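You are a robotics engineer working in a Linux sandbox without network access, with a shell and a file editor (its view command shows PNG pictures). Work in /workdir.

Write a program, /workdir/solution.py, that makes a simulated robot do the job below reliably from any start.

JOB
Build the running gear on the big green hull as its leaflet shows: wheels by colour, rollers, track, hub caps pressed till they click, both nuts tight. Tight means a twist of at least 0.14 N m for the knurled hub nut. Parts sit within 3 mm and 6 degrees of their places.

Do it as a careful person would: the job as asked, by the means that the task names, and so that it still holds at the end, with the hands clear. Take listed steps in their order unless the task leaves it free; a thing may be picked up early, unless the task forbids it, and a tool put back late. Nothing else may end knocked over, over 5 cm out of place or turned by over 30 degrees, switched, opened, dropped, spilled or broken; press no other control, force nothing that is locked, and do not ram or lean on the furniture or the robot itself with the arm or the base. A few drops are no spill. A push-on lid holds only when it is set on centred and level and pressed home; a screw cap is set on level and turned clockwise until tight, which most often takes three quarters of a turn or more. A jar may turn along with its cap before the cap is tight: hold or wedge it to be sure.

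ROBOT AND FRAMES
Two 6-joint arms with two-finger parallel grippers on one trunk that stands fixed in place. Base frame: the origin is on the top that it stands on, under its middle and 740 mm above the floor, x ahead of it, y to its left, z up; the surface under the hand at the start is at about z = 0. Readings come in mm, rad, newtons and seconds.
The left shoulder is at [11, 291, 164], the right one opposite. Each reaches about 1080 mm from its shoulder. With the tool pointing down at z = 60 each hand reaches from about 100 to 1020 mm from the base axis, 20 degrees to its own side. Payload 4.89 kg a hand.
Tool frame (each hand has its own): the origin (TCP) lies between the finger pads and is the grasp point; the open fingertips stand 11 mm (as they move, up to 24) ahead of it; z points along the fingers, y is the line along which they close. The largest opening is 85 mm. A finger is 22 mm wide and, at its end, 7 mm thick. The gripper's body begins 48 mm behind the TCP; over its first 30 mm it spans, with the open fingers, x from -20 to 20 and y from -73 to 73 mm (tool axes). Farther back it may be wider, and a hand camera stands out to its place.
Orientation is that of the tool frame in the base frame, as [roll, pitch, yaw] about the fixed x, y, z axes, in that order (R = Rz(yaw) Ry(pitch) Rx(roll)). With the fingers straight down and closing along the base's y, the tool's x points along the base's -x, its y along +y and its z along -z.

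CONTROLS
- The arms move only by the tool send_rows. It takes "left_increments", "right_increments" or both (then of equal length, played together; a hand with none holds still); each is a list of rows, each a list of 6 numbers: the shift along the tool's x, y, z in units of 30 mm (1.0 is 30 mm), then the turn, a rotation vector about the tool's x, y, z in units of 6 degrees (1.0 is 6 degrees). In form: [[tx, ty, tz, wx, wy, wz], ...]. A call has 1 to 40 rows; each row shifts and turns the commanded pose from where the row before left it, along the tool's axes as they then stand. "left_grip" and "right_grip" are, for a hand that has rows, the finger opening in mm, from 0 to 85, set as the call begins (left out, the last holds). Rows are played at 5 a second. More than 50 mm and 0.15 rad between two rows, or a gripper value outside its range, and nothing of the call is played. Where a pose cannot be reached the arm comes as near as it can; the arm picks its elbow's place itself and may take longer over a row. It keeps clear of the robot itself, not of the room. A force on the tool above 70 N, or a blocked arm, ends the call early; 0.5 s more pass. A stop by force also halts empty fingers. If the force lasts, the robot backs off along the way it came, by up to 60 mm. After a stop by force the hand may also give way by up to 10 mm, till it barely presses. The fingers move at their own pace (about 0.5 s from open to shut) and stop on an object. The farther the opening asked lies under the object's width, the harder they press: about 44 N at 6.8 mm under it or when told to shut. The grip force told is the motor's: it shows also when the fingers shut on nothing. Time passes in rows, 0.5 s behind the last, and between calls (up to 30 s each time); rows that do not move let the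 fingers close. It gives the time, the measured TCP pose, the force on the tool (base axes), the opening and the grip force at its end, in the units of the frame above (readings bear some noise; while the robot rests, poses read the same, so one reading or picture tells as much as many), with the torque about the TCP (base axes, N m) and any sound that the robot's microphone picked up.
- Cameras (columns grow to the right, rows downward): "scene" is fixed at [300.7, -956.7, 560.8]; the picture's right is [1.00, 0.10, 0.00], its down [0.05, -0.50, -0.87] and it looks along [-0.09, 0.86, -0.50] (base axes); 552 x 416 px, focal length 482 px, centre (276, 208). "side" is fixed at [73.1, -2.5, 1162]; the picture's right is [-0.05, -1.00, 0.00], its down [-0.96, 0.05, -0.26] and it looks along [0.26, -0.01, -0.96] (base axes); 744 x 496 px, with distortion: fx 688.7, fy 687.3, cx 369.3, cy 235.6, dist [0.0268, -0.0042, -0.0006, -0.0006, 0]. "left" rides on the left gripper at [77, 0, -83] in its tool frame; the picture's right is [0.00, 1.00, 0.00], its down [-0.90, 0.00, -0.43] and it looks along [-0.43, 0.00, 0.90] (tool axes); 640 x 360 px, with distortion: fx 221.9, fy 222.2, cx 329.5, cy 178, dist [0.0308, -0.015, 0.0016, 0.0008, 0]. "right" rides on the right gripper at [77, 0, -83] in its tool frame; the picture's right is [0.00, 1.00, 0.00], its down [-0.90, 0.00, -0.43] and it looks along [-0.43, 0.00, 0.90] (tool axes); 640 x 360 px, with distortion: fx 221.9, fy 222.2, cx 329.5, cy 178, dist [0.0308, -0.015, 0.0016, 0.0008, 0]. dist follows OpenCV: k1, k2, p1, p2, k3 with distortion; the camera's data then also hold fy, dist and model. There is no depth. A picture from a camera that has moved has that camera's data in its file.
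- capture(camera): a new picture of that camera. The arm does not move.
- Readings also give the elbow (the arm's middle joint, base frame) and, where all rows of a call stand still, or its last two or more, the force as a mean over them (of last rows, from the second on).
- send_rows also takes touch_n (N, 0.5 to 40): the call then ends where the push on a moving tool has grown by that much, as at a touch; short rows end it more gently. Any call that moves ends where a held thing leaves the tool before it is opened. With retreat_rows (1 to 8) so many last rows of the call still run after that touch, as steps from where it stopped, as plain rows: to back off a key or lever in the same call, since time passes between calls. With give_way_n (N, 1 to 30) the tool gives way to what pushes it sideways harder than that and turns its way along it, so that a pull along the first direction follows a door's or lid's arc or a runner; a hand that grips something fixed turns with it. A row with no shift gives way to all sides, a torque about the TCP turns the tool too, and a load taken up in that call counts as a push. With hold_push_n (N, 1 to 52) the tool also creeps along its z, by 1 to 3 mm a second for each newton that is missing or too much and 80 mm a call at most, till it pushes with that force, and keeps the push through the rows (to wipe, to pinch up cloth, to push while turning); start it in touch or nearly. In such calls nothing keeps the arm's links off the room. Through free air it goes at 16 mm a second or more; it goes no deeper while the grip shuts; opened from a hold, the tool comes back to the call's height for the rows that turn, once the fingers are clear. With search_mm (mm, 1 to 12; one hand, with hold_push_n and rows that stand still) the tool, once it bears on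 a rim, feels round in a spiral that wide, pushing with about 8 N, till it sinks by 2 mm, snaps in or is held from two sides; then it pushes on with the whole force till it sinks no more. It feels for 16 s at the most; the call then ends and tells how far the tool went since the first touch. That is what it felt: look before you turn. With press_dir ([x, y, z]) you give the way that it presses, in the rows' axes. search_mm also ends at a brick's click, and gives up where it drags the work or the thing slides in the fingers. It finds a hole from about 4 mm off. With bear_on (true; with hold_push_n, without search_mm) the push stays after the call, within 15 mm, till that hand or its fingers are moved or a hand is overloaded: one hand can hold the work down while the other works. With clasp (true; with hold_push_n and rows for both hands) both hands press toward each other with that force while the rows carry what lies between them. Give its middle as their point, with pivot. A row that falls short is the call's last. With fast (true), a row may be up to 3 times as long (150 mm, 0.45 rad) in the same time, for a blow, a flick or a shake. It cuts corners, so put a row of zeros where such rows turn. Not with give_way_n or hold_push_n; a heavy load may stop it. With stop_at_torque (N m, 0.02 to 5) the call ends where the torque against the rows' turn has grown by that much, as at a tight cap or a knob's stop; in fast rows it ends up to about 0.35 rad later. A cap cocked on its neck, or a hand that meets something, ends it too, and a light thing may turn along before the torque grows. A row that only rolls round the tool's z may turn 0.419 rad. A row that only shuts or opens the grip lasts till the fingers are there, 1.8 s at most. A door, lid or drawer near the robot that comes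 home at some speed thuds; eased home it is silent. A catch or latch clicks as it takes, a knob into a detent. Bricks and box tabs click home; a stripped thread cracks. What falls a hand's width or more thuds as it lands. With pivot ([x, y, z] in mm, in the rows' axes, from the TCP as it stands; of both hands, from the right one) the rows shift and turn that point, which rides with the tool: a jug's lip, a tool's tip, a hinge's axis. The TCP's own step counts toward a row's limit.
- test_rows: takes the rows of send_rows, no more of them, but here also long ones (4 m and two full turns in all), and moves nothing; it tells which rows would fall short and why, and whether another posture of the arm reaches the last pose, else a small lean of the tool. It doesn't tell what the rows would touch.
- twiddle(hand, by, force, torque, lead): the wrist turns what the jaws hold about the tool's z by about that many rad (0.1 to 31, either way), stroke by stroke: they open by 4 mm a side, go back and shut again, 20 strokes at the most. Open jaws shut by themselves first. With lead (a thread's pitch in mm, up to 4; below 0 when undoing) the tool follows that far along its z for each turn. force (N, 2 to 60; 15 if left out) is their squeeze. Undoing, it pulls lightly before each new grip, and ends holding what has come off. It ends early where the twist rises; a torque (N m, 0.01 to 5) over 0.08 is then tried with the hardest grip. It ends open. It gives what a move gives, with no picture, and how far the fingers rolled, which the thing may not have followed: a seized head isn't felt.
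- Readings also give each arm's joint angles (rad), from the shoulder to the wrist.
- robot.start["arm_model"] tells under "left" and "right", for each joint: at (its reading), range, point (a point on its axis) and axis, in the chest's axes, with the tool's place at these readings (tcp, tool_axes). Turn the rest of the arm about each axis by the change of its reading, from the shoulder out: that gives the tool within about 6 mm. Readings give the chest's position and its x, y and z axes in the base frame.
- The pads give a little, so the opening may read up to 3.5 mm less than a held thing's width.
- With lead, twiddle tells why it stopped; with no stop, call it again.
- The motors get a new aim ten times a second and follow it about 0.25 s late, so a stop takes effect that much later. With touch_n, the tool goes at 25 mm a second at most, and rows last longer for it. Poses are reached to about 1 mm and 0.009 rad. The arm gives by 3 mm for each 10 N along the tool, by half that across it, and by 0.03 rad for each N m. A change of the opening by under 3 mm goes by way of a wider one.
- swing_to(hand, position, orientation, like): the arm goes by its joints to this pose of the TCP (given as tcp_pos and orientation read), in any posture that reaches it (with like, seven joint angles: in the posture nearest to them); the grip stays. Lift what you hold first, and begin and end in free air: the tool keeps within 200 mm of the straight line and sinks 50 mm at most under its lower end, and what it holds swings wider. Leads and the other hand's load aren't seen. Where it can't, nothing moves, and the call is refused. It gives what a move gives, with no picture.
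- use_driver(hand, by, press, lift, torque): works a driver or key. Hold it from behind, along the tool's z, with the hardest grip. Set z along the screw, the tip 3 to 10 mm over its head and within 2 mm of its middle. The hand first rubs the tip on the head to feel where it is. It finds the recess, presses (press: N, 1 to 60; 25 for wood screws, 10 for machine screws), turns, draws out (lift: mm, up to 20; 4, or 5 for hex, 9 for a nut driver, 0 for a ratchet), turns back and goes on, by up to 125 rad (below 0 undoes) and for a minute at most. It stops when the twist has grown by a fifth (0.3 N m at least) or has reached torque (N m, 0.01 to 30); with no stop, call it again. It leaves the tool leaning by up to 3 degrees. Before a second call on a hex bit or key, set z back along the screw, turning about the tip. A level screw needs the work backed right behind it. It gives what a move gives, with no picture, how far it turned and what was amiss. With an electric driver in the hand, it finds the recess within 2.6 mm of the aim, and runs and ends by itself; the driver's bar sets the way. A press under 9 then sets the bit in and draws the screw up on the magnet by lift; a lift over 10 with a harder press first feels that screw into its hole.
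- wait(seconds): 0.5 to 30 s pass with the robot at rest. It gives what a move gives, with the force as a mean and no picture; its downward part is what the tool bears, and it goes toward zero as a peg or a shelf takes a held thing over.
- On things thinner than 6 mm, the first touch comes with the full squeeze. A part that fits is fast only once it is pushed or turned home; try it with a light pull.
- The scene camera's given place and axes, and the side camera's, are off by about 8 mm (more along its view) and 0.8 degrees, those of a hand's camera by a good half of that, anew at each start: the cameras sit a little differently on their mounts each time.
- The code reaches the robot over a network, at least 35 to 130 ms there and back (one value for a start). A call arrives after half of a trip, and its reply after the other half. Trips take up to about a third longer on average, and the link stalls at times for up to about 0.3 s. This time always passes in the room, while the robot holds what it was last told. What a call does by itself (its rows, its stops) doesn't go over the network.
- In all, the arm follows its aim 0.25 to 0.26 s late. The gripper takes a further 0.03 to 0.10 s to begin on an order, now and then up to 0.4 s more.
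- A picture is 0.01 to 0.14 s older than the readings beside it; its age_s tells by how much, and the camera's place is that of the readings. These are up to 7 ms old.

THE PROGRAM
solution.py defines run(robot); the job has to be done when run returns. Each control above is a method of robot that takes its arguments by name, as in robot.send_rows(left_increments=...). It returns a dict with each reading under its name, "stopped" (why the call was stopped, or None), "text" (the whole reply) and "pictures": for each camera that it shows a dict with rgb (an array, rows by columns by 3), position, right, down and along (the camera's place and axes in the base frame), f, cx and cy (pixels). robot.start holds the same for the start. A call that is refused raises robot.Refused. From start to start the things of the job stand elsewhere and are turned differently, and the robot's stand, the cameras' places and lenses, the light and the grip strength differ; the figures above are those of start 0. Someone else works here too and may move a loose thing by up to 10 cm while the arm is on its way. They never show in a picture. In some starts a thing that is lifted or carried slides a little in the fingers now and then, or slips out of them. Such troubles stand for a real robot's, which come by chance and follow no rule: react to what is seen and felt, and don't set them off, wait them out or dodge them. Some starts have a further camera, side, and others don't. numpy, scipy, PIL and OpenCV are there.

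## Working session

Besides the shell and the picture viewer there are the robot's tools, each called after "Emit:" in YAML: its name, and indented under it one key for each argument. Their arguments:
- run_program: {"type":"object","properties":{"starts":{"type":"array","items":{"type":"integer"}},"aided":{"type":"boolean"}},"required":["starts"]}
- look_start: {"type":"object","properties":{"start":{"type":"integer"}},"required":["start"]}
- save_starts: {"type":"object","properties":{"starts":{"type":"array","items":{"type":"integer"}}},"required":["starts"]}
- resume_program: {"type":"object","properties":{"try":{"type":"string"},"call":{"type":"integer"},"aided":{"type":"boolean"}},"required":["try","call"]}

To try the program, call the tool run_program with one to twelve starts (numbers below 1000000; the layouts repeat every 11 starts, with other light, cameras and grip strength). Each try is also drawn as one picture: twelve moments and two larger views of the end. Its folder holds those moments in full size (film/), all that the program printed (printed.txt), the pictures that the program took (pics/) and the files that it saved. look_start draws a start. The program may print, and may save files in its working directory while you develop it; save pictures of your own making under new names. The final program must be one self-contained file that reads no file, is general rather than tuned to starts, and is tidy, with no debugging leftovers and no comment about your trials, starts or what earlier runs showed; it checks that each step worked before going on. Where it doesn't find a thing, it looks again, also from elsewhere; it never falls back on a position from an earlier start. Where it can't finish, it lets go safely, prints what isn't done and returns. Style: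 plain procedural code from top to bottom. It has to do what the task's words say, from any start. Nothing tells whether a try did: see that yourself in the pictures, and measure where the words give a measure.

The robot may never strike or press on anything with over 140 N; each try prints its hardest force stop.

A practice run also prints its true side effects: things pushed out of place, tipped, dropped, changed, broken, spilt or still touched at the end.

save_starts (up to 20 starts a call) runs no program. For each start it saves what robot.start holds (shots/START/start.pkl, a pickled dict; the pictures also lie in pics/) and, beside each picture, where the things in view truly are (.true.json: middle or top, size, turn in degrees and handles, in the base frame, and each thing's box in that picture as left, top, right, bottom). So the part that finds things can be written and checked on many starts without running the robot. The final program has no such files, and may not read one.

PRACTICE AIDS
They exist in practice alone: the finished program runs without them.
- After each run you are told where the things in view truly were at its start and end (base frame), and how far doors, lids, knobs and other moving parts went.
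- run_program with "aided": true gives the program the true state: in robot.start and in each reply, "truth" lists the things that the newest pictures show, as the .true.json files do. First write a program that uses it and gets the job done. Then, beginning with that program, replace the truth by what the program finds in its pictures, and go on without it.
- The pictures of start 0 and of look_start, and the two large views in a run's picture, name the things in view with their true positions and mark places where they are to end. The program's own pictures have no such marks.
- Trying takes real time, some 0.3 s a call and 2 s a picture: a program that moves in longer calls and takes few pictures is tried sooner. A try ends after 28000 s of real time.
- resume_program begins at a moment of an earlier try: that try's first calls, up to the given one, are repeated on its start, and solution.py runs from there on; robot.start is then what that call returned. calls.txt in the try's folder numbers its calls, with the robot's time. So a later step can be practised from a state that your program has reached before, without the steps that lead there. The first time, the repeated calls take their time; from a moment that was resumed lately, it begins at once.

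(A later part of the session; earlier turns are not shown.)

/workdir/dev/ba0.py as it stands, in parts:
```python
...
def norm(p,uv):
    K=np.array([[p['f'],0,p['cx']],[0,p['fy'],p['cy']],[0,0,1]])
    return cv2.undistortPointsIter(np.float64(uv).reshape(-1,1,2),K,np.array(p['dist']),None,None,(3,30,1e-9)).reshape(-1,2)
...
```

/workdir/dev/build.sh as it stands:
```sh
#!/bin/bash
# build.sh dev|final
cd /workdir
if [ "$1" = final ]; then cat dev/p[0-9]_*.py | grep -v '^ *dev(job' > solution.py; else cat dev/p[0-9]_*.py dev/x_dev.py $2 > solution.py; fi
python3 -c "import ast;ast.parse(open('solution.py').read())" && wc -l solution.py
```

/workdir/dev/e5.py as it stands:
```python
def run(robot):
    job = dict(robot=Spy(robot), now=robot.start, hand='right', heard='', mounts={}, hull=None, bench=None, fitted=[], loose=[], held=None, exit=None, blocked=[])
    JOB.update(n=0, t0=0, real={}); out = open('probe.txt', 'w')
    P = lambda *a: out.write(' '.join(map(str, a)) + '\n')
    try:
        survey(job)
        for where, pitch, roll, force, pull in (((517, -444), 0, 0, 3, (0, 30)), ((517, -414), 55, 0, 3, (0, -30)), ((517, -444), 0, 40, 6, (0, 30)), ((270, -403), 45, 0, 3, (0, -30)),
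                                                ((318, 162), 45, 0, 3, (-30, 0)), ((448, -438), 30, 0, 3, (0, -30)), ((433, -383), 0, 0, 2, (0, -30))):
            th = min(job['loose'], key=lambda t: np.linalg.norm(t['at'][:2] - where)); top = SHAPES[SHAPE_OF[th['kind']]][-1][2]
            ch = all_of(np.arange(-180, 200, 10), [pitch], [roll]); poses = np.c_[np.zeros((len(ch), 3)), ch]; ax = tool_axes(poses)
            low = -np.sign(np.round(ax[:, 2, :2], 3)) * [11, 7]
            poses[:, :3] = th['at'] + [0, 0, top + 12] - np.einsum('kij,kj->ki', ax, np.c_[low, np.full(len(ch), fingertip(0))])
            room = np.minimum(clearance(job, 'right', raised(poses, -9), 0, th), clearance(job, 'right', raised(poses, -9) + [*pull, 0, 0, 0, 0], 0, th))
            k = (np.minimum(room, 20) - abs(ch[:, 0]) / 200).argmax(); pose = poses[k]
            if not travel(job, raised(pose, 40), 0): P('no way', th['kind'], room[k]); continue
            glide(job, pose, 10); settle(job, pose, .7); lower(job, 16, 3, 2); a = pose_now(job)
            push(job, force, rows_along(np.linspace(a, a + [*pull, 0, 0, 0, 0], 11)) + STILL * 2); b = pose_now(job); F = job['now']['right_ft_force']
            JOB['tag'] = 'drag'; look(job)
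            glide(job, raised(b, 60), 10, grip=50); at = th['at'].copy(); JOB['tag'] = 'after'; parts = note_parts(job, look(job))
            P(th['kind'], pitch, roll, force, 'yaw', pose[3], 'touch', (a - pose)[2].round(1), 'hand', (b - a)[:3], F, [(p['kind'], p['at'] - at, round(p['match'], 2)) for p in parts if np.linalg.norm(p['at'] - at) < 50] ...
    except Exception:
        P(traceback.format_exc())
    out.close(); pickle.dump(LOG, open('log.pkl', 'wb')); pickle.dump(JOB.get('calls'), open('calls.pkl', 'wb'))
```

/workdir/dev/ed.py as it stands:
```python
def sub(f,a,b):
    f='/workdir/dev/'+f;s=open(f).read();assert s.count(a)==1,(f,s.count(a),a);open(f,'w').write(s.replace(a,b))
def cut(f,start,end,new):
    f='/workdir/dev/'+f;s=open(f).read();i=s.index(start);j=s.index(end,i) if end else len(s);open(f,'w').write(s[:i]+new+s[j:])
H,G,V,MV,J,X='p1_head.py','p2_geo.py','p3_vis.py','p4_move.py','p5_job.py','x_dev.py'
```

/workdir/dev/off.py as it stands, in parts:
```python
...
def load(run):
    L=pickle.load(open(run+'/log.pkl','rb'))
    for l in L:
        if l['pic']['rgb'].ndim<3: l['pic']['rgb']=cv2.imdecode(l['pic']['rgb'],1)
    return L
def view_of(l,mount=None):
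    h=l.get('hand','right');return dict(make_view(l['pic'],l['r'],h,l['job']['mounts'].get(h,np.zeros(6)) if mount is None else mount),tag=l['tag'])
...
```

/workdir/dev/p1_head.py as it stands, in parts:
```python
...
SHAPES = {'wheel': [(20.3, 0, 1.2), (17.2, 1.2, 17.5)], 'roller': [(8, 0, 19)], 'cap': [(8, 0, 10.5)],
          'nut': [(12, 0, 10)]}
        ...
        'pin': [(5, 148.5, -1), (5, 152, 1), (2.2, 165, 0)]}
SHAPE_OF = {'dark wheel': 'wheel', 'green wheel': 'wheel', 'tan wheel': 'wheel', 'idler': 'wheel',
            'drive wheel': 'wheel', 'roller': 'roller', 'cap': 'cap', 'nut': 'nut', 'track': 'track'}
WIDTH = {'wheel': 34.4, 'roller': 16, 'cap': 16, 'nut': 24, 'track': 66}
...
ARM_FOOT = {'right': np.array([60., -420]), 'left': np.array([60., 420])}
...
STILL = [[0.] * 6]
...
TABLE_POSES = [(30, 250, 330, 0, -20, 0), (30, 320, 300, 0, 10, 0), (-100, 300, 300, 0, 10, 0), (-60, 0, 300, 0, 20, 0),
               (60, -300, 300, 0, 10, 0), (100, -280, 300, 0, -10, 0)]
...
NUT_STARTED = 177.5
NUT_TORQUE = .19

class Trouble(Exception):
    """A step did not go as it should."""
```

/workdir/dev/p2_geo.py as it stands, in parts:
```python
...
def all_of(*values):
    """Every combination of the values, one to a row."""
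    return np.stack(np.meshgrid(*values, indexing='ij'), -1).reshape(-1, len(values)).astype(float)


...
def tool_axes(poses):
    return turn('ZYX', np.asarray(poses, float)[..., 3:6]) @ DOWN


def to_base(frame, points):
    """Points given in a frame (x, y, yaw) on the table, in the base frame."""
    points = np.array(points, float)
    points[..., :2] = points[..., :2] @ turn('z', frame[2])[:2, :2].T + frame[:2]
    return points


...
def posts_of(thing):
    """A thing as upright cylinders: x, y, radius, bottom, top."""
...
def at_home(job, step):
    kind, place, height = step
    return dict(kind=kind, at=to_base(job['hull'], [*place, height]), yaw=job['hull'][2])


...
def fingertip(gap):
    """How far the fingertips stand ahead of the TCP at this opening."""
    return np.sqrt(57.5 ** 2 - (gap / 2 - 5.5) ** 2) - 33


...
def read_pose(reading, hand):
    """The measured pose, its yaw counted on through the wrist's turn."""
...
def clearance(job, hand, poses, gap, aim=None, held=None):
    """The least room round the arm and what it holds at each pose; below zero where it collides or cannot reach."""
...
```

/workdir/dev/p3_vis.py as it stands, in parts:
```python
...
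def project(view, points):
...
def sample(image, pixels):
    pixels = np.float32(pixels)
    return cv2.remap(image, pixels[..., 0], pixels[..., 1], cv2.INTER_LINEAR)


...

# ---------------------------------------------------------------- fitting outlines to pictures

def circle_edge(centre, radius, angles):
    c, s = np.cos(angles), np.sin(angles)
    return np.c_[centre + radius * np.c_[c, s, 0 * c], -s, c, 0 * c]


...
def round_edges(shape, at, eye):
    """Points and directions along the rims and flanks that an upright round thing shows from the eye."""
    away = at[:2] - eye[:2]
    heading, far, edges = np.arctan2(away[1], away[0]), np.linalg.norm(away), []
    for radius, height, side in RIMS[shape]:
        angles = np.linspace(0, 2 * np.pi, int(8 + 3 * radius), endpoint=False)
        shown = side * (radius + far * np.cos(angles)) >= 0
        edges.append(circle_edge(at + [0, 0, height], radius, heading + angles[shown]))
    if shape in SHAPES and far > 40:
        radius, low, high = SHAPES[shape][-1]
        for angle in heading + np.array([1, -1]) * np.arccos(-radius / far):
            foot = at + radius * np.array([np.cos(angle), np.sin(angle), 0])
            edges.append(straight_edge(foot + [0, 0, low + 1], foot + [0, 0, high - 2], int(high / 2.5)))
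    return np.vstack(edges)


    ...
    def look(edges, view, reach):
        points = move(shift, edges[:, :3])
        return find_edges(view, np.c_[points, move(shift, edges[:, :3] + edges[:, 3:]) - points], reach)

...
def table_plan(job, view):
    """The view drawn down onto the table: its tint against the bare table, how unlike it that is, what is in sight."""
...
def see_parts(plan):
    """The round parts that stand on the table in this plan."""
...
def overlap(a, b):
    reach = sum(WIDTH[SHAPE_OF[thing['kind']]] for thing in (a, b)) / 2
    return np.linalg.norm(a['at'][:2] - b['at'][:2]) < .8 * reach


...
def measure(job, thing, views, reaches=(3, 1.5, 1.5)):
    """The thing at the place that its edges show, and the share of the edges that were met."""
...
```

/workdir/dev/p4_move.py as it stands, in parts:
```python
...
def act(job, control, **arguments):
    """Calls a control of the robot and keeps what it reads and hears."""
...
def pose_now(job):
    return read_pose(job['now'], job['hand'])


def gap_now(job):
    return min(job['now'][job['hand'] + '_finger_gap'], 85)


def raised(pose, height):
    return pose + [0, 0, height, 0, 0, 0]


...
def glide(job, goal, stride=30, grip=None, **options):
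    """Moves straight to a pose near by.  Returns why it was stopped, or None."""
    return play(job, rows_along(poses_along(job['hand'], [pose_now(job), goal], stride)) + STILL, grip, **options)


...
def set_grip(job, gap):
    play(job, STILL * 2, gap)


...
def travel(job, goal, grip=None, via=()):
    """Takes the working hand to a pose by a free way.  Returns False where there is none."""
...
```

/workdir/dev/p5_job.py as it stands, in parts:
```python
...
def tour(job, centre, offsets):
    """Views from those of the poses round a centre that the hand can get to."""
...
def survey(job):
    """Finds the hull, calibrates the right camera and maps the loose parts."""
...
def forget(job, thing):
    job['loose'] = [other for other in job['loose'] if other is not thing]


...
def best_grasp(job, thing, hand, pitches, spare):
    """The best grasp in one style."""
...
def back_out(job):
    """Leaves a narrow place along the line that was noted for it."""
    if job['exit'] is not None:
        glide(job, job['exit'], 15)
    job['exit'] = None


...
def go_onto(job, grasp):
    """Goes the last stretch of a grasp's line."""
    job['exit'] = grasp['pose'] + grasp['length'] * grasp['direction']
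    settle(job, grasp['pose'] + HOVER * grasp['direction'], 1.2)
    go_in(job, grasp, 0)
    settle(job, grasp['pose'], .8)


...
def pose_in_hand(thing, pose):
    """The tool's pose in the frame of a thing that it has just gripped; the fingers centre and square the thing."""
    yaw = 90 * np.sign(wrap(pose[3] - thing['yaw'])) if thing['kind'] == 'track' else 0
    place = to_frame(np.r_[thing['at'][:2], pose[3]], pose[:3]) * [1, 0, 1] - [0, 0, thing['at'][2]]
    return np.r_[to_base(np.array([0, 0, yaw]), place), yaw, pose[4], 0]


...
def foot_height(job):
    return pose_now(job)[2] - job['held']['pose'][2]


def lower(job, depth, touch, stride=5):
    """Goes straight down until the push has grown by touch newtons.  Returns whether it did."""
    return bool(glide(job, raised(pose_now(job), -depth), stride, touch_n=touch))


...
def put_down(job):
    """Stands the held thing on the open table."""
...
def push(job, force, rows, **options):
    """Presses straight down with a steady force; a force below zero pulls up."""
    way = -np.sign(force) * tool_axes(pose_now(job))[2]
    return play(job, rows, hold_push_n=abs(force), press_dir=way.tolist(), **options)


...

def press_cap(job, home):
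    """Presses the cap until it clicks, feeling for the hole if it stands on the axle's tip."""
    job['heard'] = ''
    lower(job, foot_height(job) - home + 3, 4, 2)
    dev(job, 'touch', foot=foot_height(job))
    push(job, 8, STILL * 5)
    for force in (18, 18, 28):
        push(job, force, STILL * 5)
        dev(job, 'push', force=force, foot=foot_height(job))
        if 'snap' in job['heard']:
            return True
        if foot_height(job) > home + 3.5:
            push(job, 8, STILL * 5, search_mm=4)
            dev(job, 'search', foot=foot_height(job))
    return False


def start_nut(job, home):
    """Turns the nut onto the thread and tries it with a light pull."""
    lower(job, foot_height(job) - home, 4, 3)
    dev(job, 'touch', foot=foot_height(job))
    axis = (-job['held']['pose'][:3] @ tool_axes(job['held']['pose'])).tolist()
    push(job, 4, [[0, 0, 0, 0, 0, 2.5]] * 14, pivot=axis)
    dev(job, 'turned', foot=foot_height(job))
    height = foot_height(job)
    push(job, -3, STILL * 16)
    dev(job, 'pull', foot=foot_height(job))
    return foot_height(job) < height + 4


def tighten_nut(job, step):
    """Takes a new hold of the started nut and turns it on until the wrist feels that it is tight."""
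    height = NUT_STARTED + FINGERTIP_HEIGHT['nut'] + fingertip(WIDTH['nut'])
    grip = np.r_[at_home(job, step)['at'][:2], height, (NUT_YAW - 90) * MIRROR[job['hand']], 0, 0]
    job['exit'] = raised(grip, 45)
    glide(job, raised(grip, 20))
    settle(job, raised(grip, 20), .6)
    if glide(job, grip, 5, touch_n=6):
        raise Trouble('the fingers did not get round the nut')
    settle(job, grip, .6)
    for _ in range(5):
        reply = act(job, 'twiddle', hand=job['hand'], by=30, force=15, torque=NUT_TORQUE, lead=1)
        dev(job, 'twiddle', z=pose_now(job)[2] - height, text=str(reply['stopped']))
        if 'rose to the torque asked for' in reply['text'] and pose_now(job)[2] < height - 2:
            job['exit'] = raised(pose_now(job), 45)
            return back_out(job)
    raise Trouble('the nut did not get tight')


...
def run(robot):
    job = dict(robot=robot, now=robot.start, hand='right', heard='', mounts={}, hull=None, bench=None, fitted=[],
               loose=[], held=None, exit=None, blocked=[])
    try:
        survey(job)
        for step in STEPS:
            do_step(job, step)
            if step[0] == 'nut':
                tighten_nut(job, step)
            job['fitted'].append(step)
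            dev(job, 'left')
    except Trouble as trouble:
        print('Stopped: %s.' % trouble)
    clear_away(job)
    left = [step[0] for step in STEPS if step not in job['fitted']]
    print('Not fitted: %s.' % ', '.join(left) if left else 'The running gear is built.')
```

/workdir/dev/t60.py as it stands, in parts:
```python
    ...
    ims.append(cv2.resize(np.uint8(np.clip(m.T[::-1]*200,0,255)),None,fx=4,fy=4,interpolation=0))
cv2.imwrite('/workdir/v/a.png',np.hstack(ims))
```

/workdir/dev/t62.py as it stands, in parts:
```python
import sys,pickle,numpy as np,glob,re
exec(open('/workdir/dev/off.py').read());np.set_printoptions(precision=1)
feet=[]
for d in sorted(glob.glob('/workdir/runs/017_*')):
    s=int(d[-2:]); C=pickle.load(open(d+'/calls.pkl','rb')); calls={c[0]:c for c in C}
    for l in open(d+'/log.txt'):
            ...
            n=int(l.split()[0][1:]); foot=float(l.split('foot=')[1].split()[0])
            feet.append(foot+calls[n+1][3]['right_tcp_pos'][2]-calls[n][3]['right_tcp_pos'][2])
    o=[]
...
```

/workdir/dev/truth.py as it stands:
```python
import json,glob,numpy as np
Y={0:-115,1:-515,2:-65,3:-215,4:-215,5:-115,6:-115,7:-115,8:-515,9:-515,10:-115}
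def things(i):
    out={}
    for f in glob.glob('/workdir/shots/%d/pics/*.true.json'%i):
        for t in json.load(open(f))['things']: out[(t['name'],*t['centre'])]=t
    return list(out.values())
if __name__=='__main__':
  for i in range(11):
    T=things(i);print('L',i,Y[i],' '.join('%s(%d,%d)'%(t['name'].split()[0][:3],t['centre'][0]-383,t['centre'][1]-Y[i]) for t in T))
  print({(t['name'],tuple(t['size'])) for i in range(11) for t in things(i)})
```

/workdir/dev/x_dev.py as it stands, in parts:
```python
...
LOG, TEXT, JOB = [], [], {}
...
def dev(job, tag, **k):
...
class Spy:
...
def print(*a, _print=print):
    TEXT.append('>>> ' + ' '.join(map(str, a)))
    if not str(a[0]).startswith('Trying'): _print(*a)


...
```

```bash
cd /workdir && cat > dev/ed7.py <<'E'
exec(open('/workdir/dev/ed.py').read())
cut(J,'def press_cap(','def start_nut(','''def has_clicked(job):
    return job['heard'].rfind('snap') > job['heard'].rfind('pop')


def press_cap(job, home):
    """Presses the cap on its axle, feeling for the hole if it stands on the tip."""
    job['heard'] = ''
    lower(job, foot_height(job) - home + 3, 4, 2)
    dev(job, 'touch', foot=foot_height(job))
    push(job, 8, STILL * 5)
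    on_axle = foot_height(job) < home + 3.5
    push(job, 18, STILL * 5)
    dev(job, 'push', foot=foot_height(job))
    if not on_axle and not has_clicked(job):
        push(job, 8, STILL * 5, search_mm=4)
        push(job, 18, STILL * 5)
        dev(job, 'search', foot=foot_height(job))
    return on_axle or has_clicked(job)


def click_cap(job, step):
    """Presses with shut fingertips on a cap that has not clicked, or that sprang off again as it was let go."""
    over = np.r_[at_home(job, step)['at'][:2], step[2] + 25 + fingertip(0), pose_now(job)[3], 0, 0]
    for force in (18, 28, 40):
        if not has_clicked(job) and travel(job, over, 0):
            job['exit'] = over
            lower(job, 20, 4, 3)
            push(job, force, STILL * 5)
            dev(job, 'thumb', z=pose_now(job)[2] - fingertip(0))
            back_out(job)
    if not has_clicked(job):
        raise Trouble('the cap did not click')


''')
cut(J,"    for _ in range(5):\n        reply = act(job, 'twiddle'","    raise Trouble('the nut did not get tight')","""    for torque in NUT_TORQUES:
        reply = act(job, 'twiddle', hand=job['hand'], by=30, force=15, torque=torque, lead=1)
        dev(job, 'twiddle', z=pose_now(job)[2] - height, text=str(reply['stopped']))
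        job['exit'], sunk = raised(pose_now(job), 45), height - pose_now(job)[2]
        if 'rose to the torque asked for' in reply['text'] and sunk > 2:
            return back_out(job)
        if sunk > 6:
            glide(job, raised(pose_now(job), sunk - 5))
""")
sub(H,"NUT_TORQUE = .19","NUT_TORQUES = (.19, .19, .19, .18, .17, .16, .16)")
sub(J,"""            if step[0] == 'nut':
                tighten_nut(job, step)
""","""            if step[0] == 'cap':
                click_cap(job, step)
            if step[0] == 'nut':
                tighten_nut(job, step)
""")
E
python3 dev/ed7.py
cat > dev/e6.py <<'E'

def run(robot):
    job = dict(robot=Spy(robot), now=robot.start, hand='right', heard='', mounts={}, hull=None, bench=None, fitted=[], loose=[], held=None, exit=None, blocked=[])
    JOB.update(n=0, t0=0, real={}); out = open('probe.txt', 'w')
    def P(*a): out.write(' '.join(map(str, a)) + '\n'); out.flush()
    rng = np.random.default_rng(int(abs(robot.start['right_tcp_pos'][0]) * 10 + robot.start['pictures']['right']['rgb'].sum() % 1000))
    KEY = {'dark wheel': 'road', 'green wheel': 'road', 'tan wheel': 'road', 'idler': 'idle', 'drive wheel': 'toot', 'roller': 'retu', 'cap': 'hub ', 'nut': 'knur'}
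    def truth():
        JOB['tag'] = 'fallen'; look(job); return LOG[-1]['truth']
    try:
        survey(job)
        todo = [t for t in job['loose'] if t['kind'] != 'track']; rng.shuffle(todo)
        todo.sort(key=lambda t: {'nut': 0, 'roller': 1}.get(t['kind'], 2))
        for count, th in enumerate(todo):
            if job['now']['time'] > 620: break
            try:
                grasp = best_grasp(job, th, 'right', [rng.choice([0, -30])], 14)
                if grasp['room'] < 5: P('skip', th['kind']); continue
                outside = grasp['pose'] + grasp['length'] * grasp['direction']
                if not travel(job, outside, grasp['gap']): P('no way'); continue
                go_onto(job, grasp); pose = pose_now(job); set_grip(job, 0); forget(job, th)
                if abs(gap_now(job) - WIDTH[SHAPE_OF[th['kind']]]) > 3: P('missed', th['kind']); set_grip(job, 50); back_out(job); continue
                job['held'] = dict(kind=th['kind'], pose=pose_in_hand(th, pose)); back_out(job)
                pitch = rng.choice([45, 60, 75]); high = rng.choice([70, 120, 200])
                places = to_base(job['bench'], all_of(np.arange(-200, -110, 20), np.arange(-300, 300, 20), [0]))
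                others = np.array([p[:2] for t in job['loose'] for p in posts_of(t)] + [ARM_FOOT['right'] + [60, 0]])
                d = np.linalg.norm(places[:, None, :2] - others, axis=2).min(1); ok = False
                for k in np.argsort(-d)[:12]:
                    poses = np.array([[*places[k][:2], high, yaw, pitch, 0] for yaw in range(-180, 181, 20)], float)
                    room = clearance(job, 'right', poses, 60); j = (np.minimum(room, 20) - abs(poses[:, 3] - pose_now(job)[3]) / 50).argmax()
                    if room[j] > 10 and travel(job, poses[j]): ok = True; break
                if not ok: P('no drop place'); put_down(job); continue
                job['held'] = None; set_grip(job, 60); act(job, 'wait', seconds=1)
                spot = poses[j][:2]
                travel(job, np.r_[spot + [60, 0], 230, 0, 10, 0], 85); T1 = truth(); act(job, 'wait', seconds=3); T2 = truth()
                near = lambda T: sorted([t for t in T if t['name'][:4] == KEY[th['kind']] or th['kind'] == 'nut' and 'nut' in t['name']], key=lambda t: np.linalg.norm(np.subtract(t['centre'][:2], spot)) - 500 * (t.get('tilt', 0) > 20 and not any(np.linalg.norm(o['at'][:2] - t['centre'][:2]) < 8 for o in job['loose'])))
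                a, b = near(T1), near(T2)
                P(th['kind'], 'turn', pitch - grasp['pose'][4], 'high', high, 'spot', spot, 'n', JOB['n'], [(t['centre'], t['yaw'], t['tilt']) for t in a[:1] + b[:1]], job['heard']); job['heard'] = ''
                if b:
                    at = np.r_[b[0]['centre'][:2], 0]; job['loose'].append(dict(kind=th['kind'], names=[th['kind']], at=at, match=.8, range=200))
                    for off in ((0, 0, 88, rng.uniform(-60, 100), 0, 0), (30, 0, 110, rng.uniform(-60, 100), 25, 0)):
                        if travel(job, np.r_[at, 0, 0, 0] + off, 50): JOB['tag'] = 'close %s' % th['kind']; look(job)
            except Trouble as e:
                P('trouble', e); job['held'] = None; job['exit'] = None; glide(job, raised(pose_now(job), 60), grip=50)
        for view in tour(job, job['bench'], TABLE_POSES): pass
    except Exception:
        P(traceback.format_exc())
    out.close(); pickle.dump(LOG, open('log.pkl', 'wb')); pickle.dump(JOB.get('calls'), open('calls.pkl', 'wb'))
E
dev/build.sh dev dev/e6.py; python3 - <<'E'
import pickle
L=pickle.load(open('/workdir/runs/016_start0/log.pkl','rb'))
print(set(t['name'] for l in L for t in l['truth']), [len(l['truth']) for l in L])
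E
```

```text
1758 solution.py
{'idler wheel', 'road wheel', 'toothed drive wheel', 'return roller', 'hub cap', 'moulded track'} [16, 16, 16, 16, 16, 16, 16, 16, 16, 16, 16, 16, 16, 16, 16, 16, 16, 16, 16, 16, 16, 16, 16, 16, 16, 16, 16, 16, 16, 16, 16, 16]
```

```bash
cd /workdir && python3 - <<'E'
exec(open('/workdir/dev/ed.py').read())
sub('e6.py',"""                if b:
                    at = np.r_[b[0]['centre'][:2], 0]; job""","""                b = [t for t in b if not any(np.linalg.norm(o['at'][:2] - t['centre'][:2]) < 8 for o in job['loose'])]
                if not b:
                    plan = table_plan(job, look(job)); eye = plan['view']['place']
                    depth = cv2.distanceTransform(np.uint8(cv2.medianBlur(plan['odd'], 5) > .5), cv2.DIST_L2, 5) * plan['step']
                    width = 2 * int(8 / plan['step']) + 1
                    pk = plan['origin'] + plan['step'] * np.argwhere((depth >= cv2.dilate(depth, np.ones((width, width)))) & (depth > 4) & (depth < 16))
                    pk = pk + (eye[:2] - pk) * 6 / eye[2]
                    pk = [p for p in pk if np.linalg.norm(others[:, :2] - p, axis=1).min() > 20]
                    b = [dict(centre=p) for p in sorted(pk, key=lambda p: np.linalg.norm(p - spot))]; P('   blob', b[:2])
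                if b:
                    at = np.r_[b[0]['centre'][:2], 0]; job""")
E
dev/build.sh dev dev/e6.py
```

```text
1767 solution.py
```

Emit:
run_program:
  starts: [0,2,5,6]
  aided: true

```text
start 0: the program ran to its end; ended at 546 s after 355 calls; force stops 0; side effects: none; picture: runs/018_start0/film.png
truly, at the start (base frame, mm): road wheel middle [337.0, 326.0, 10.0], turned -165.0 degrees; road wheel middle [140.0, 126.0, 10.0], turned -51.0 degrees; road wheel middle [432.0, 238.0, 10.0], turned 128.0 degrees; road wheel middle [507.0, 42.0, 10.0], turned 69.0 degrees; road wheel middle [318.0, 162.0, 10.0], turned -13.0 degrees; road wheel middle [165.0, 268.0, 10.0], turned 171.0 degrees; idler wheel middle [445.0, 160.0, 10.0], turned 135.0 degrees; toothed drive wheel middle [591.0, 237.0, 10.0], turned -69.0 degrees; return roller middle [480.0, -253.0, 10.0], turned -127.0 degrees; return roller middle [448.0, -438.0, 10.0], turned 99.0 degrees; return roller middle [433.0, -383.0, 10.0], turned 131.0 degrees; moulded track middle [226.0, -117.0, 9.0], turned -78.0 degrees; hub cap middle [182.0, -340.0, 6.0], turned -177.0 degrees; hub cap middle [231.0, -378.0, 6.0], turned -57.0 degrees; hub cap middle [270.0, -403.0, 6.0], turned -145.0 degrees; hub cap middle [312.0, -361.0, 6.0], turned -91.0 degrees
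truly, at the end (base frame, mm): road wheel middle [218.0, -409.0, 10.0], turned -51.0 degrees; road wheel middle [140.0, 126.0, 10.0], turned -51.0 degrees; road wheel middle [255.0, 97.0, 10.0], turned -93.0 degrees; road wheel middle [507.0, 42.0, 10.0], turned 69.0 degrees; road wheel middle [215.0, 164.0, 10.0], turned -172.0 degrees; road wheel middle [165.0, 268.0, 10.0], turned 171.0 degrees; idler wheel middle [262.0, 53.0, 10.0], turned -81.0 degrees; toothed drive wheel middle [195.0, -264.0, 10.0], turned -109.0 degrees; return roller middle [480.0, -253.0, 10.0], turned -127.0 degrees; return roller middle [261.0, 170.0, 8.0], turned 123.0 degrees; return roller middle [130.0, -428.0, 8.0], turned 122.0 degrees; moulded track middle [227.0, -116.0, 9.0], turned -78.0 degrees; hub cap middle [182.0, -342.0, 6.0], turned -177.0 degrees; hub cap middle [287.0, -312.0, 6.0], turned 73.0 degrees; hub cap middle [163.0, -322.0, 6.0], turned 37.0 degrees; hub cap middle [182.0, -323.0, 8.0], turned -115.0 degrees

start 2: the program ran to its end; ended at 603 s after 402 calls; force stops 0; side effects: none; picture: runs/018_start2/film.png
truly, at the start (base frame, mm): road wheel middle [337.0, 353.0, 10.0], turned -117.0 degrees; road wheel middle [270.0, 194.0, 10.0], turned -112.0 degrees; road wheel middle [456.0, 357.0, 10.0], turned 38.0 degrees; road wheel middle [432.0, 208.0, 10.0], turned 54.0 degrees; road wheel middle [349.0, 214.0, 10.0], turned -85.0 degrees; road wheel middle [170.0, 207.0, 10.0], turned -77.0 degrees; idler wheel middle [622.0, 209.0, 10.0], turned 142.0 degrees; toothed drive wheel middle [612.0, 280.0, 10.0], turned -71.0 degrees; return roller middle [303.0, -274.0, 10.0], turned -170.0 degrees; return roller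 middle [495.0, -262.0, 10.0], turned 109.0 degrees; return roller middle [447.0, -414.0, 10.0], turned -164.0 degrees; moulded track middle [207.0, -57.0, 9.0], turned 67.0 degrees; hub cap middle [233.0, -282.0, 6.0], turned 139.0 degrees; hub cap middle [285.0, -365.0, 6.0], turned 23.0 degrees; hub cap middle [191.0, -411.0, 6.0], turned 162.0 degrees; hub cap middle [440.0, -374.0, 6.0], turned -65.0 degrees
truly, at the end (base frame, mm):

start 5: the program ran to its end; ended at 682 s after 446 calls; force stops 0; side effects: return roller on the floor; hub cap on the floor; hub cap on the floor; picture: runs/018_start5/film.png
truly, at the start (base frame, mm): road wheel middle [317.0, 239.0, 10.0], turned 42.0 degrees; road wheel middle [194.0, 151.0, 10.0], turned -58.0 degrees; road wheel middle [455.0, 290.0, 10.0], turned -102.0 degrees; road wheel middle [500.0, 142.0, 10.0], turned 178.0 degrees; road wheel middle [447.0, 204.0, 10.0], turned -104.0 degrees; road wheel middle [272.0, 159.0, 10.0], turned 66.0 degrees; idler wheel middle [648.0, 159.0, 10.0], turned 34.0 degrees; toothed drive wheel middle [545.0, 269.0, 10.0], turned 180.0 degrees; return roller middle [454.0, -383.0, 10.0], turned -157.0 degrees; return roller middle [503.0, -316.0, 10.0], turned -57.0 degrees; return roller middle [466.0, -434.0, 10.0], turned 31.0 degrees; moulded track middle [207.0, -87.0, 9.0], turned -110.0 degrees; hub cap middle [270.0, -343.0, 6.0], turned -155.0 degrees; hub cap middle [407.0, -444.0, 6.0], turned -128.0 degrees; hub cap middle [188.0, -376.0, 6.0], turned 62.0 degrees; hub cap middle [311.0, -352.0, 6.0], turned 60.0 degrees
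truly, at the end (base frame, mm): road wheel middle [269.0, -158.0, 10.0], turned -122.0 degrees; road wheel middle [122.0, 146.0, 10.0], turned -104.0 degrees; road wheel middle [314.0, -404.0, 10.0], turned -129.0 degrees; road wheel middle [198.0, -337.0, 10.0], turned -171.0 degrees; road wheel middle [208.0, 103.0, 10.0], turned 174.0 degrees; road wheel middle [272.0, 159.0, 10.0], turned 66.0 degrees; idler wheel middle [648.0, 159.0, 10.0], turned 34.0 degrees; toothed drive wheel middle [217.0, -251.0, 10.0], turned -174.0 degrees; return roller middle [195.0, -505.0, 10.0], turned -97.0 degrees; return roller middle [503.0, -316.0, 10.0], turned -57.0 degrees; return roller middle [401.0, -358.0, -732.0], turned 59.0 degrees; moulded track middle [207.0, -88.0, 9.0], turned -110.0 degrees; hub cap middle [-1074.0, -256.0, -732.0], turned -1.0 degrees; hub cap middle [267.0, -288.0, 6.0], turned -95.0 degrees; hub cap middle [188.0, -376.0, 6.0], turned 62.0 degrees; hub cap middle [-203.0, -255.0, -734.0], turned 57.0 degrees

start 6: the program ran to its end; ended at 613 s after 414 calls; force stops 0; side effects: return roller on the floor; picture: runs/018_start6/film.png
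truly, at the start (base frame, mm): road wheel middle [333.0, 226.0, 10.0], turned -97.0 degrees; road wheel middle [110.0, 72.0, 10.0], turned -10.0 degrees; road wheel middle [341.0, 329.0, 10.0], turned -83.0 degrees; road wheel middle [456.0, 179.0, 10.0], turned -7.0 degrees; road wheel middle [290.0, 159.0, 10.0], turned -81.0 degrees; road wheel middle [221.0, 218.0, 10.0], turned -112.0 degrees; idler wheel middle [594.0, 165.0, 10.0], turned -93.0 degrees; toothed drive wheel middle [451.0, 278.0, 10.0], turned 96.0 degrees; return roller middle [496.0, -319.0, 10.0], turned 0.0 degrees; return roller middle [442.0, -369.0, 10.0], turned -86.0 degrees; return roller middle [453.0, -478.0, 10.0], turned -36.0 degrees; moulded track middle [273.0, -90.0, 9.0], turned -90.0 degrees; hub cap middle [170.0, -256.0, 6.0], turned -2.0 degrees; hub cap middle [264.0, -332.0, 6.0], turned -174.0 degrees; hub cap middle [248.0, -397.0, 6.0], turned -172.0 degrees; hub cap middle [226.0, -313.0, 6.0], turned 41.0 degrees
truly, at the end (base frame, mm): road wheel middle [27.0, 156.0, 10.0], turned -98.0 degrees; road wheel middle [257.0, 201.0, 11.0], turned 14.0 degrees; road wheel middle [40.0, -168.0, 10.0], turned 163.0 degrees; road wheel middle [139.0, -397.0, 10.0], turned 45.0 degrees; road wheel middle [293.0, 189.0, 10.0], turned -59.0 degrees; road wheel middle [228.0, 277.0, 19.0], turned -49.0 degrees; idler wheel middle [594.0, 165.0, 10.0], turned -93.0 degrees; toothed drive wheel middle [84.0, 97.0, 18.0], turned 126.0 degrees; return roller middle [532.0, -231.0, 10.0], turned 3.0 degrees; return roller middle [106.0, -316.0, 8.0], turned -98.0 degrees; return roller middle [350.0, -570.0, -732.0], turned -26.0 degrees; moulded track middle [273.0,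 -90.0, 9.0], turned -90.0 degrees; hub cap middle [170.0, -256.0, 6.0], turned -2.0 degrees; hub cap middle [264.0, -332.0, 6.0], turned -174.0 degrees; hub cap middle [248.0, -397.0, 6.0], turned -172.0 degrees; hub cap middle [226.0, -313.0, 6.0], turned 41.0 degrees
```

```bash
cd /workdir && dev/build.sh dev; for s in 0 2 5 6; do echo == $s; sed 's/array//g; s/\.0\b//g; s/ spot / /; s/ high / h/' runs/018_start$s/probe.txt | cut -c1-150 | grep -v '^skip'; done
```

```text
1710 solution.py
== 0
nut turn 45 h120 [222.9 165. ] n 74 [] thud
   blob [{'centre': ([126.6, 167. ])}, {'centre': ([512.7, 329.1])}]
roller turn 75 h200 [222.9 165. ] n 105 [([232, 174, 8], 103, 90), ([232, 174, 8], 103, 90)] thud
roller turn 90 h200 [ 183.4 -415. ] n 123 [([130, -428, 8], 122, 90), ([130, -428, 8], 122, 90)] thud, thud
idler turn 90 h70 [262.9 105. ] n 142 [([262, 53, 10], -81, 180), ([262, 53, 10], -81, 180)] 
tan wheel turn 90 h70 [262.9 125. ] n 169 [([255, 97, 10], -93, 180), ([255, 97, 10], -93, 180)] 
green wheel turn 90 h70 [182.9 165. ] n 195 [([215, 164, 10], -172, 180), ([215, 164, 10], -172, 180)] 
dark wheel turn 45 h120 [ 183.4 -415. ] n 226 [([218, -409, 10], -51, 0), ([218, -409, 10], -51, 0)] 
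cap turn 45 h70 [ 183.3 -295. ] n 246 [([182, -340, 6], -177, 0), ([182, -340, 6], -177, 0)] 
no way
cap turn 105 h70 [ 183.3 -295. ] n 272 [([164, -320, 6], 37, 180), ([164, -320, 6], 37, 180)] 
cap turn 105 h70 [ 183.3 -275. ] n 311 [([182, -323, 8], -115, 90), ([182, -323, 8], -115, 90)] 
drive wheel turn 90 h120 [ 183.3 -275. ] n 331 [([195, -264, 10], -109, 180), ([195, -264, 10], -109, 180)] 
== 2
nut turn 45 h120 [ 262.7 -204.9] n 75 [] thud
   blob [{'centre': ([ 226. , -168.1])}, {'centre': ([ 531.1, -354.6])}]
nut turn 45 h70 [ 182.6 -324.8] n 99 [] 
   blob [{'centre': ([ 584.3, -284.7])}]
roller turn 60 h120 [ 182.6 -324.8] n 116 [([327, -318, 8], -88, 90), ([327, -318, 8], -88, 90)] thud
roller turn 60 h200 [ 182.6 -324.8] n 134 [([440, -289, 8], -137, 90), ([440, -289, 8], -137, 90)] thud, thud
cap turn 60 h70 [ 182.6 -324.8] n 150 [([233, -282, 6], 139, 0), ([233, -282, 6], 139, 0)] 
   blob [{'centre': ([ 184.1, -323.1])}, {'centre': ([ 185.3, -323.1])}]
green wheel turn 105 h120 [182.8 135.2] n 176 [([245, 165, 10], 85, 0), ([245, 165, 10], 85, 0)] thud
dark wheel turn 60 h70 [182.8 135.2] n 204 [([123, 111, 10], 73, 0), ([123, 111, 10], 73, 0)] 
cap turn 60 h120 [182.8 135.2] n 225 [([233, -282, 6], 139, 0), ([233, -282, 6], 139, 0)] thud
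   blob [{'centre': ([140.3, 134.1])}, {'centre': ([140.3, 133. ])}]
tan wheel turn 75 h120 [182.9 215.2] n 255 [([188, 192, 10], -103, 180), ([188, 192, 10], -103, 180)] 
cap turn 75 h200 [ 262.6 -244.9] n 274 [([239, -194, 6], -86, 180), ([239, -194, 6], -86, 180)] thud
cap turn 105 h200 [ 262.6 -264.9] n 301 [([202, -239, 6], -170, 180), ([202, -239, 6], -170, 180)] thud
dark wheel turn 105 h120 [ 262.6 -284.9] n 327 [] thud
   blob [{'centre': ([ 165.4, -178.9])}, {'centre': ([ 166.5, -176.6])}]
tan wheel turn 60 h120 [ 262.6 -284.9] n 357 [] 
   blob [{'centre': ([ 131.9, -207.6])}, {'centre': ([ 130.7, -208.7])}]
green wheel turn 75 h200 [ 262.6 -284.9] n 383 [] 
   blob [{'centre': ([ 130.3, -401.2])}, {'centre': ([ 130.3, -402.3])}]
== 5
nut turn 75 h120 [ 262.6 -255. ] n 82 [] 
   blob [{'centre': ([ 251.8, -246.5])}, {'centre': ([ 540. , -418.5])}]
nut turn 75 h70 [ 242.6 -415. ] n 112 [] 
   blob [{'centre': ([ 263.6, -416.3])}, {'centre': ([ 132.2, -399.3])}]
roller turn 105 h200 [ 222.6 -295. ] n 133 [([401, -358, -732], 59, 90), ([401, -358, -732], 59, 90)] thudthud, thud
roller turn 105 h120 [ 222.6 -295. ] n 157 [([401, -358, -732], 59, 90), ([401, -358, -732], 59, 90)] thud
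cap turn 75 h120 [ 242.6 -315. ] n 173 [([242, -273, 8], -175, 90), ([242, -273, 8], -175, 90)] 
dark wheel turn 60 h200 [ 242.6 -335. ] n 201 [([200, -337, 10], -170, 0), ([200, -337, 10], -170, 0)] thudthud, thud
cap turn 105 h200 [182.8  85. ] n 224 [([311, -352, 6], 60, 0), ([311, -352, 6], 60, 0)] thud
green wheel turn 75 h120 [182.8  85. ] n 242 [([208, 103, 10], 174, 180), ([208, 103, 10], 174, 180)] thud
dark wheel turn 75 h120 [ 262.7 -195. ] n 265 [([269, -158, 10], -122, 180), ([269, -158, 10], -122, 180)] 
cap turn 90 h70 [ 262.6 -335. ] n 295 [([267, -288, 6], -95, 0), ([267, -288, 6], -95, 0)] 
cap turn 90 h200 [ 262.6 -355. ] n 317 [([311, -352, 6], 60, 0), ([311, -352, 6], 60, 0)] thud
   blob [{'centre': ([ 319.1, -166.3])}, {'centre': ([ 319.1, -165.1])}]
drive wheel turn 105 h120 [ 262.6 -355. ] n 338 [([217, -251, 10], -174, 180), ([217, -251, 10], -174, 180)] thud
tan wheel turn 75 h120 [ 262.6 -355. ] n 362 [([314, -404, 10], -129, 180), ([314, -404, 10], -129, 180)] thud
cap turn 45 h200 [ 262.6 -355. ] n 389 [([-203, -255, -734], 57, 180), ([-203, -255, -734], 57, 180)] thud, thud
green wheel turn 105 h70 [182.8 165. ] n 417 [([122, 146, 10], -104, 0), ([122, 146, 10], -104, 0)] 
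== 6
nut turn 75 h70 [183.2 124.6] n 86 [] 
   blob [{'centre': ([103.9, 129.5])}, {'centre': ([102.8, 129.5])}]
nut turn 60 h200 [183.2 144.6] n 112 [] thud
   blob [{'centre': ([ 64.5, 193.3])}, {'centre': ([ 64.5, 194.4])}]
roller turn 75 h120 [183.2 144.6] n 134 [([162, 142, 8], -96, 90), ([162, 142, 8], -96, 90)] thud
trouble the roller slipped out of the fingers
green wheel turn 75 h70 [263.1 164.7] n 202 [([291, 189, 10], -58, 180), ([291, 189, 10], -58, 180)] thud, thud
dark wheel turn 45 h70 [ 183.7 -375.4] n 228 [([139, -397, 10], 45, 0), ([139, -397, 10], 45, 0)] 
tan wheel turn 45 h200 [183.3  64.6] n 246 [([40, -168, 10], 163, 180), ([40, -168, 10], 163, 180)] thud
tan wheel turn 75 h70 [223.1 164.7] n 272 [([228, 277, 19], -49, 102), ([228, 277, 19], -49, 102)] 
dark wheel turn 45 h200 [223.1 164.7] n 288 [([291, 189, 10], -58, 180), ([291, 189, 10], -58, 180)] thud
drive wheel turn 60 h200 [223.1 164.7] n 308 [([84, 97, 18], 126, 102), ([84, 97, 18], 126, 102)] thud
cap turn 60 h200 [223.1 164.7] n 330 [([170, -256, 6], -2, 0), ([170, -256, 6], -2, 0)] thud
   blob [{'centre': ([140.2, 148.6])}, {'centre': ([465.7, 329.4])}]
green wheel turn 75 h200 [223.1 164.7] n 364 [([257, 201, 11], 14, 176), ([257, 201, 11], 14, 176)] thud
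cap turn 60 h200 [183.3  64.6] n 389 [([170, -256, 6], -2, 0), ([170, -256, 6], -2, 0)] thud
   blob [{'centre': ([152.5,  65.7])}, {'centre': ([427.9, 232. ])}]
```

```bash
cd /workdir && cat > dev/t63.py <<'E'
import sys,pickle,numpy as np
exec(open('/workdir/dev/off.py').read())
ims=[]
for s in (0,2,5,6):
    L=load('/workdir/runs/018_start%d'%s)
    for i,l in enumerate(L):
        if l['tag'].startswith('close') and abs(read_pose(l['r'],'right')[4])<5:
            v=view_of(l); th=l['job']['loose'][-1]; u=project(v,th['at']+[0,0,8]); w=84 if SHAPE_OF[th['kind']]=='wheel' else 56
            a=cv2.getRectSubPix(v['rgb'],(w,w),tuple(map(float,u)))[::-1,::-1,::-1]
            a=cv2.resize(np.clip(a*(200/np.percentile(a,90)),0,255).astype(np.uint8),(168,168),interpolation=2); cv2.putText(a,'%d/%d %s'%(s,i,th['kind'][:6]),(2,14),0,.45,(0,0,255),1); ims.append((SHAPE_OF[th['kind']],a))
ims=[a for k,a in sorted(ims,key=lambda x:x[0])]
while len(ims)%8: ims.append(ims[0]*0)
cv2.imwrite('/workdir/v/a.png',np.vstack([np.hstack(ims[i:i+8]) for i in range(0,len(ims),8)]))
E
python3 dev/t63.py
```

```text
(no output)
```

View /workdir/v/a.png

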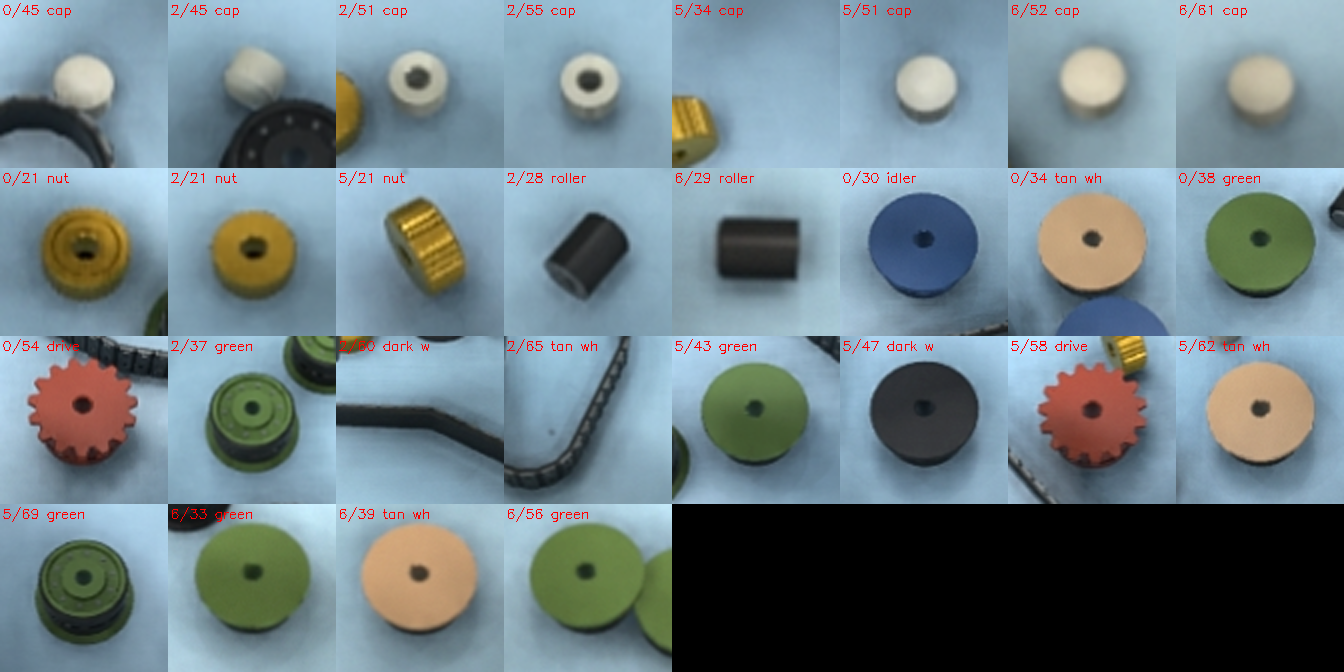

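```bash
cd /workdir && cat > dev/t64.py <<'E'
# collect close views of parts: upright ones from confirm pictures, tumbled ones from 018
import sys,pickle,numpy as np,glob
exec(open('/workdir/dev/off.py').read())
out=[]
for d in sorted(glob.glob('/workdir/runs/01[37]_*')):
    s=int(d[-2:]); L=pickle.load(open(d+'/log.pkl','rb')); cnt={}
    for l in L:
        if l['tag']=='confirm':
            pose=read_pose(l['r'],l['hand']); tip=pose[:3]+tool_axes(pose)[:,2]*80
            th=[t for t in l['job']['loose'] if t['kind']!='track']
            if not th: continue
            th=min(th,key=lambda t:np.linalg.norm(t['at']-tip))
            if np.linalg.norm((th['at']-tip)[:2])>25: continue
            cnt[th['kind']]=cnt.get(th['kind'],0)+1
            if cnt[th['kind']]<=(8 if th['kind']=='nut' else 2 if th['kind'] in('cap','roller') else 1):
                out.append(dict(l,s=s,th=th,tilt=180 if s==35 and th['kind']=='nut' and l['n']>630 else 0))
pickle.dump(out,open('/workdir/dev/closes.pkl','wb')); print(len(out))
E
python3 dev/t64.py
cat > dev/t65.py <<'E'
import sys,pickle,numpy as np,glob
exec(open('/workdir/dev/off.py').read())
C=pickle.load(open('/workdir/dev/closes.pkl','rb'))
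for s,i,t in [(2,51,180),(2,55,180),(2,21,180),(0,21,0),(2,52,180),(2,56,180),(2,22,180),(0,22,0)]:
    l=pickle.load(open('/workdir/runs/018_start%d/log.pkl'%s,'rb'))[i]; C.append(dict(l,s=s,th=l['job']['loose'][-1],tilt=t))
R={}
for l in C:
    th=l['th']; shape=SHAPE_OF[th['kind']]
    if shape=='wheel': continue
    l=dict(l,pic=dict(l['pic'],rgb=cv2.imdecode(l['pic']['rgb'],1))); v=view_of(l); job=l['job']
    plan=table_plan(job,v); parts=[p for p in see_parts(plan) if overlap(p,th)]
    if not parts: continue
    th,share=measure(job,parts[0],[v]); top=SHAPES[shape][-1][2]+(shape=='roller')
    rs=np.arange(0,12.1,.5); ang=np.radians(np.arange(0,360,6))
    P=np.array([circle_edge(th['at']+[0,0,top],r,ang)[:,:3] for r in rs])
    prof=np.log(sample(v['soft'],project(v,P)).mean(2)**2+4)
    m=prof.mean(1); f=lambda r:prof[int(r*2)]
    if shape=='nut': val=max(np.median((f(r-1.5)+f(r+1.5))/2-f(r)) for r in (8.5,9))
    else: val=np.median(f(1.5))-np.median(f(5 if shape=='cap' else 4.5))
    R.setdefault((shape,l['tilt']),[]).append((val,l['s'],l['n'],m-m[10],v['pose'][4]))
for k,r in R.items():
    r.sort(key=lambda x:x[0]); print(k,len(r),[(round(float(x[0]),3),x[1],int(x[4])) for x in (r if len(r)<16 else r[:8]+r[-3:])]); print('  ',np.mean([x[3] for x in r],0))
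E
python3 dev/t65.py
```

```text
284
('roller', 0) 46 [(0.014, 43, 0), (0.05, 32, 0), (0.051, 40, 0), (0.055, 43, 0), (0.056, 41, 0), (0.058, 22, 0), (0.059, 26, 0), (0.06, 35, 0), (0.155, 28, 0), (0.156, 34, 0), (0.174, 39, 0)]
   [ 0.23  0.23  0.23  0.23  0.23  0.23  0.23  0.23  0.2   0.13  0.   -0.18 -0.33 -0.37 -0.3  -0.16 -0.02  0.08  0.14  0.18  0.2   0.22  0.24  0.25  0.27]
('cap', 0) 45 [(0.004, 26, 0), (0.006, 39, 0), (0.007, 40, 0), (0.007, 44, 0), (0.012, 24, 0), (0.012, 44, 0), (0.012, 42, 0), (0.017, 37, 0), (0.048, 36, 0), (0.055, 37, 0), (0.057, 38, 0)]
   [ 0.03  0.03  0.03  0.03  0.03  0.03  0.02  0.02  0.01  0.01  0.   -0.01 -0.02 -0.04 -0.07 -0.13 -0.21 -0.28 -0.32 -0.34 -0.33 -0.32 -0.3  -0.27 -0.25]
('nut', 0) 73 [(0.048, 42, -9), (0.049, 34, 0), (0.049, 34, 0), (0.07, 44, -19), (0.075, 24, 0), (0.077, 24, 0), (0.078, 33, -19), (0.08, 23, 0), (0.243, 42, 19), (0.295, 0, 24), (0.306, 22, 30)]
   [-0.89 -0.9  -0.92 -0.94 -0.94 -0.85 -0.66 -0.4  -0.18 -0.06  0.    0.02  0.03  0.04  0.04  0.02 -0.02 -0.04 -0.02  0.05  0.1   0.12  0.13  0.12  0.12]
('nut', 180) 8 [(0.003, 2, 24), (0.003, 35, 50), (0.016, 2, 0), (0.019, 35, 0), (0.02, 35, 0), (0.022, 35, 0), (0.024, 35, 0), (0.026, 35, 0)]
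   [-0.76 -0.77 -0.8  -0.85 -0.88 -0.83 -0.65 -0.4  -0.19 -0.06  0.    0.01  0.01  0.01  0.01  0.01  0.01  0.01  0.02  0.03  0.05  0.06  0.05  0.02  0.01]
('cap', 180) 4 [(-1.158, 2, 25), (-1.092, 2, 0), (-0.902, 2, 0), (-0.791, 2, 24)]
   [-0.99 -1.   -1.   -0.97 -0.9  -0.77 -0.58 -0.36 -0.18 -0.06  0.    0.02  0.02  0.02 -0.01 -0.06 -0.15 -0.24 -0.31 -0.34 -0.35 -0.34 -0.33 -0.32 -0.32]
```

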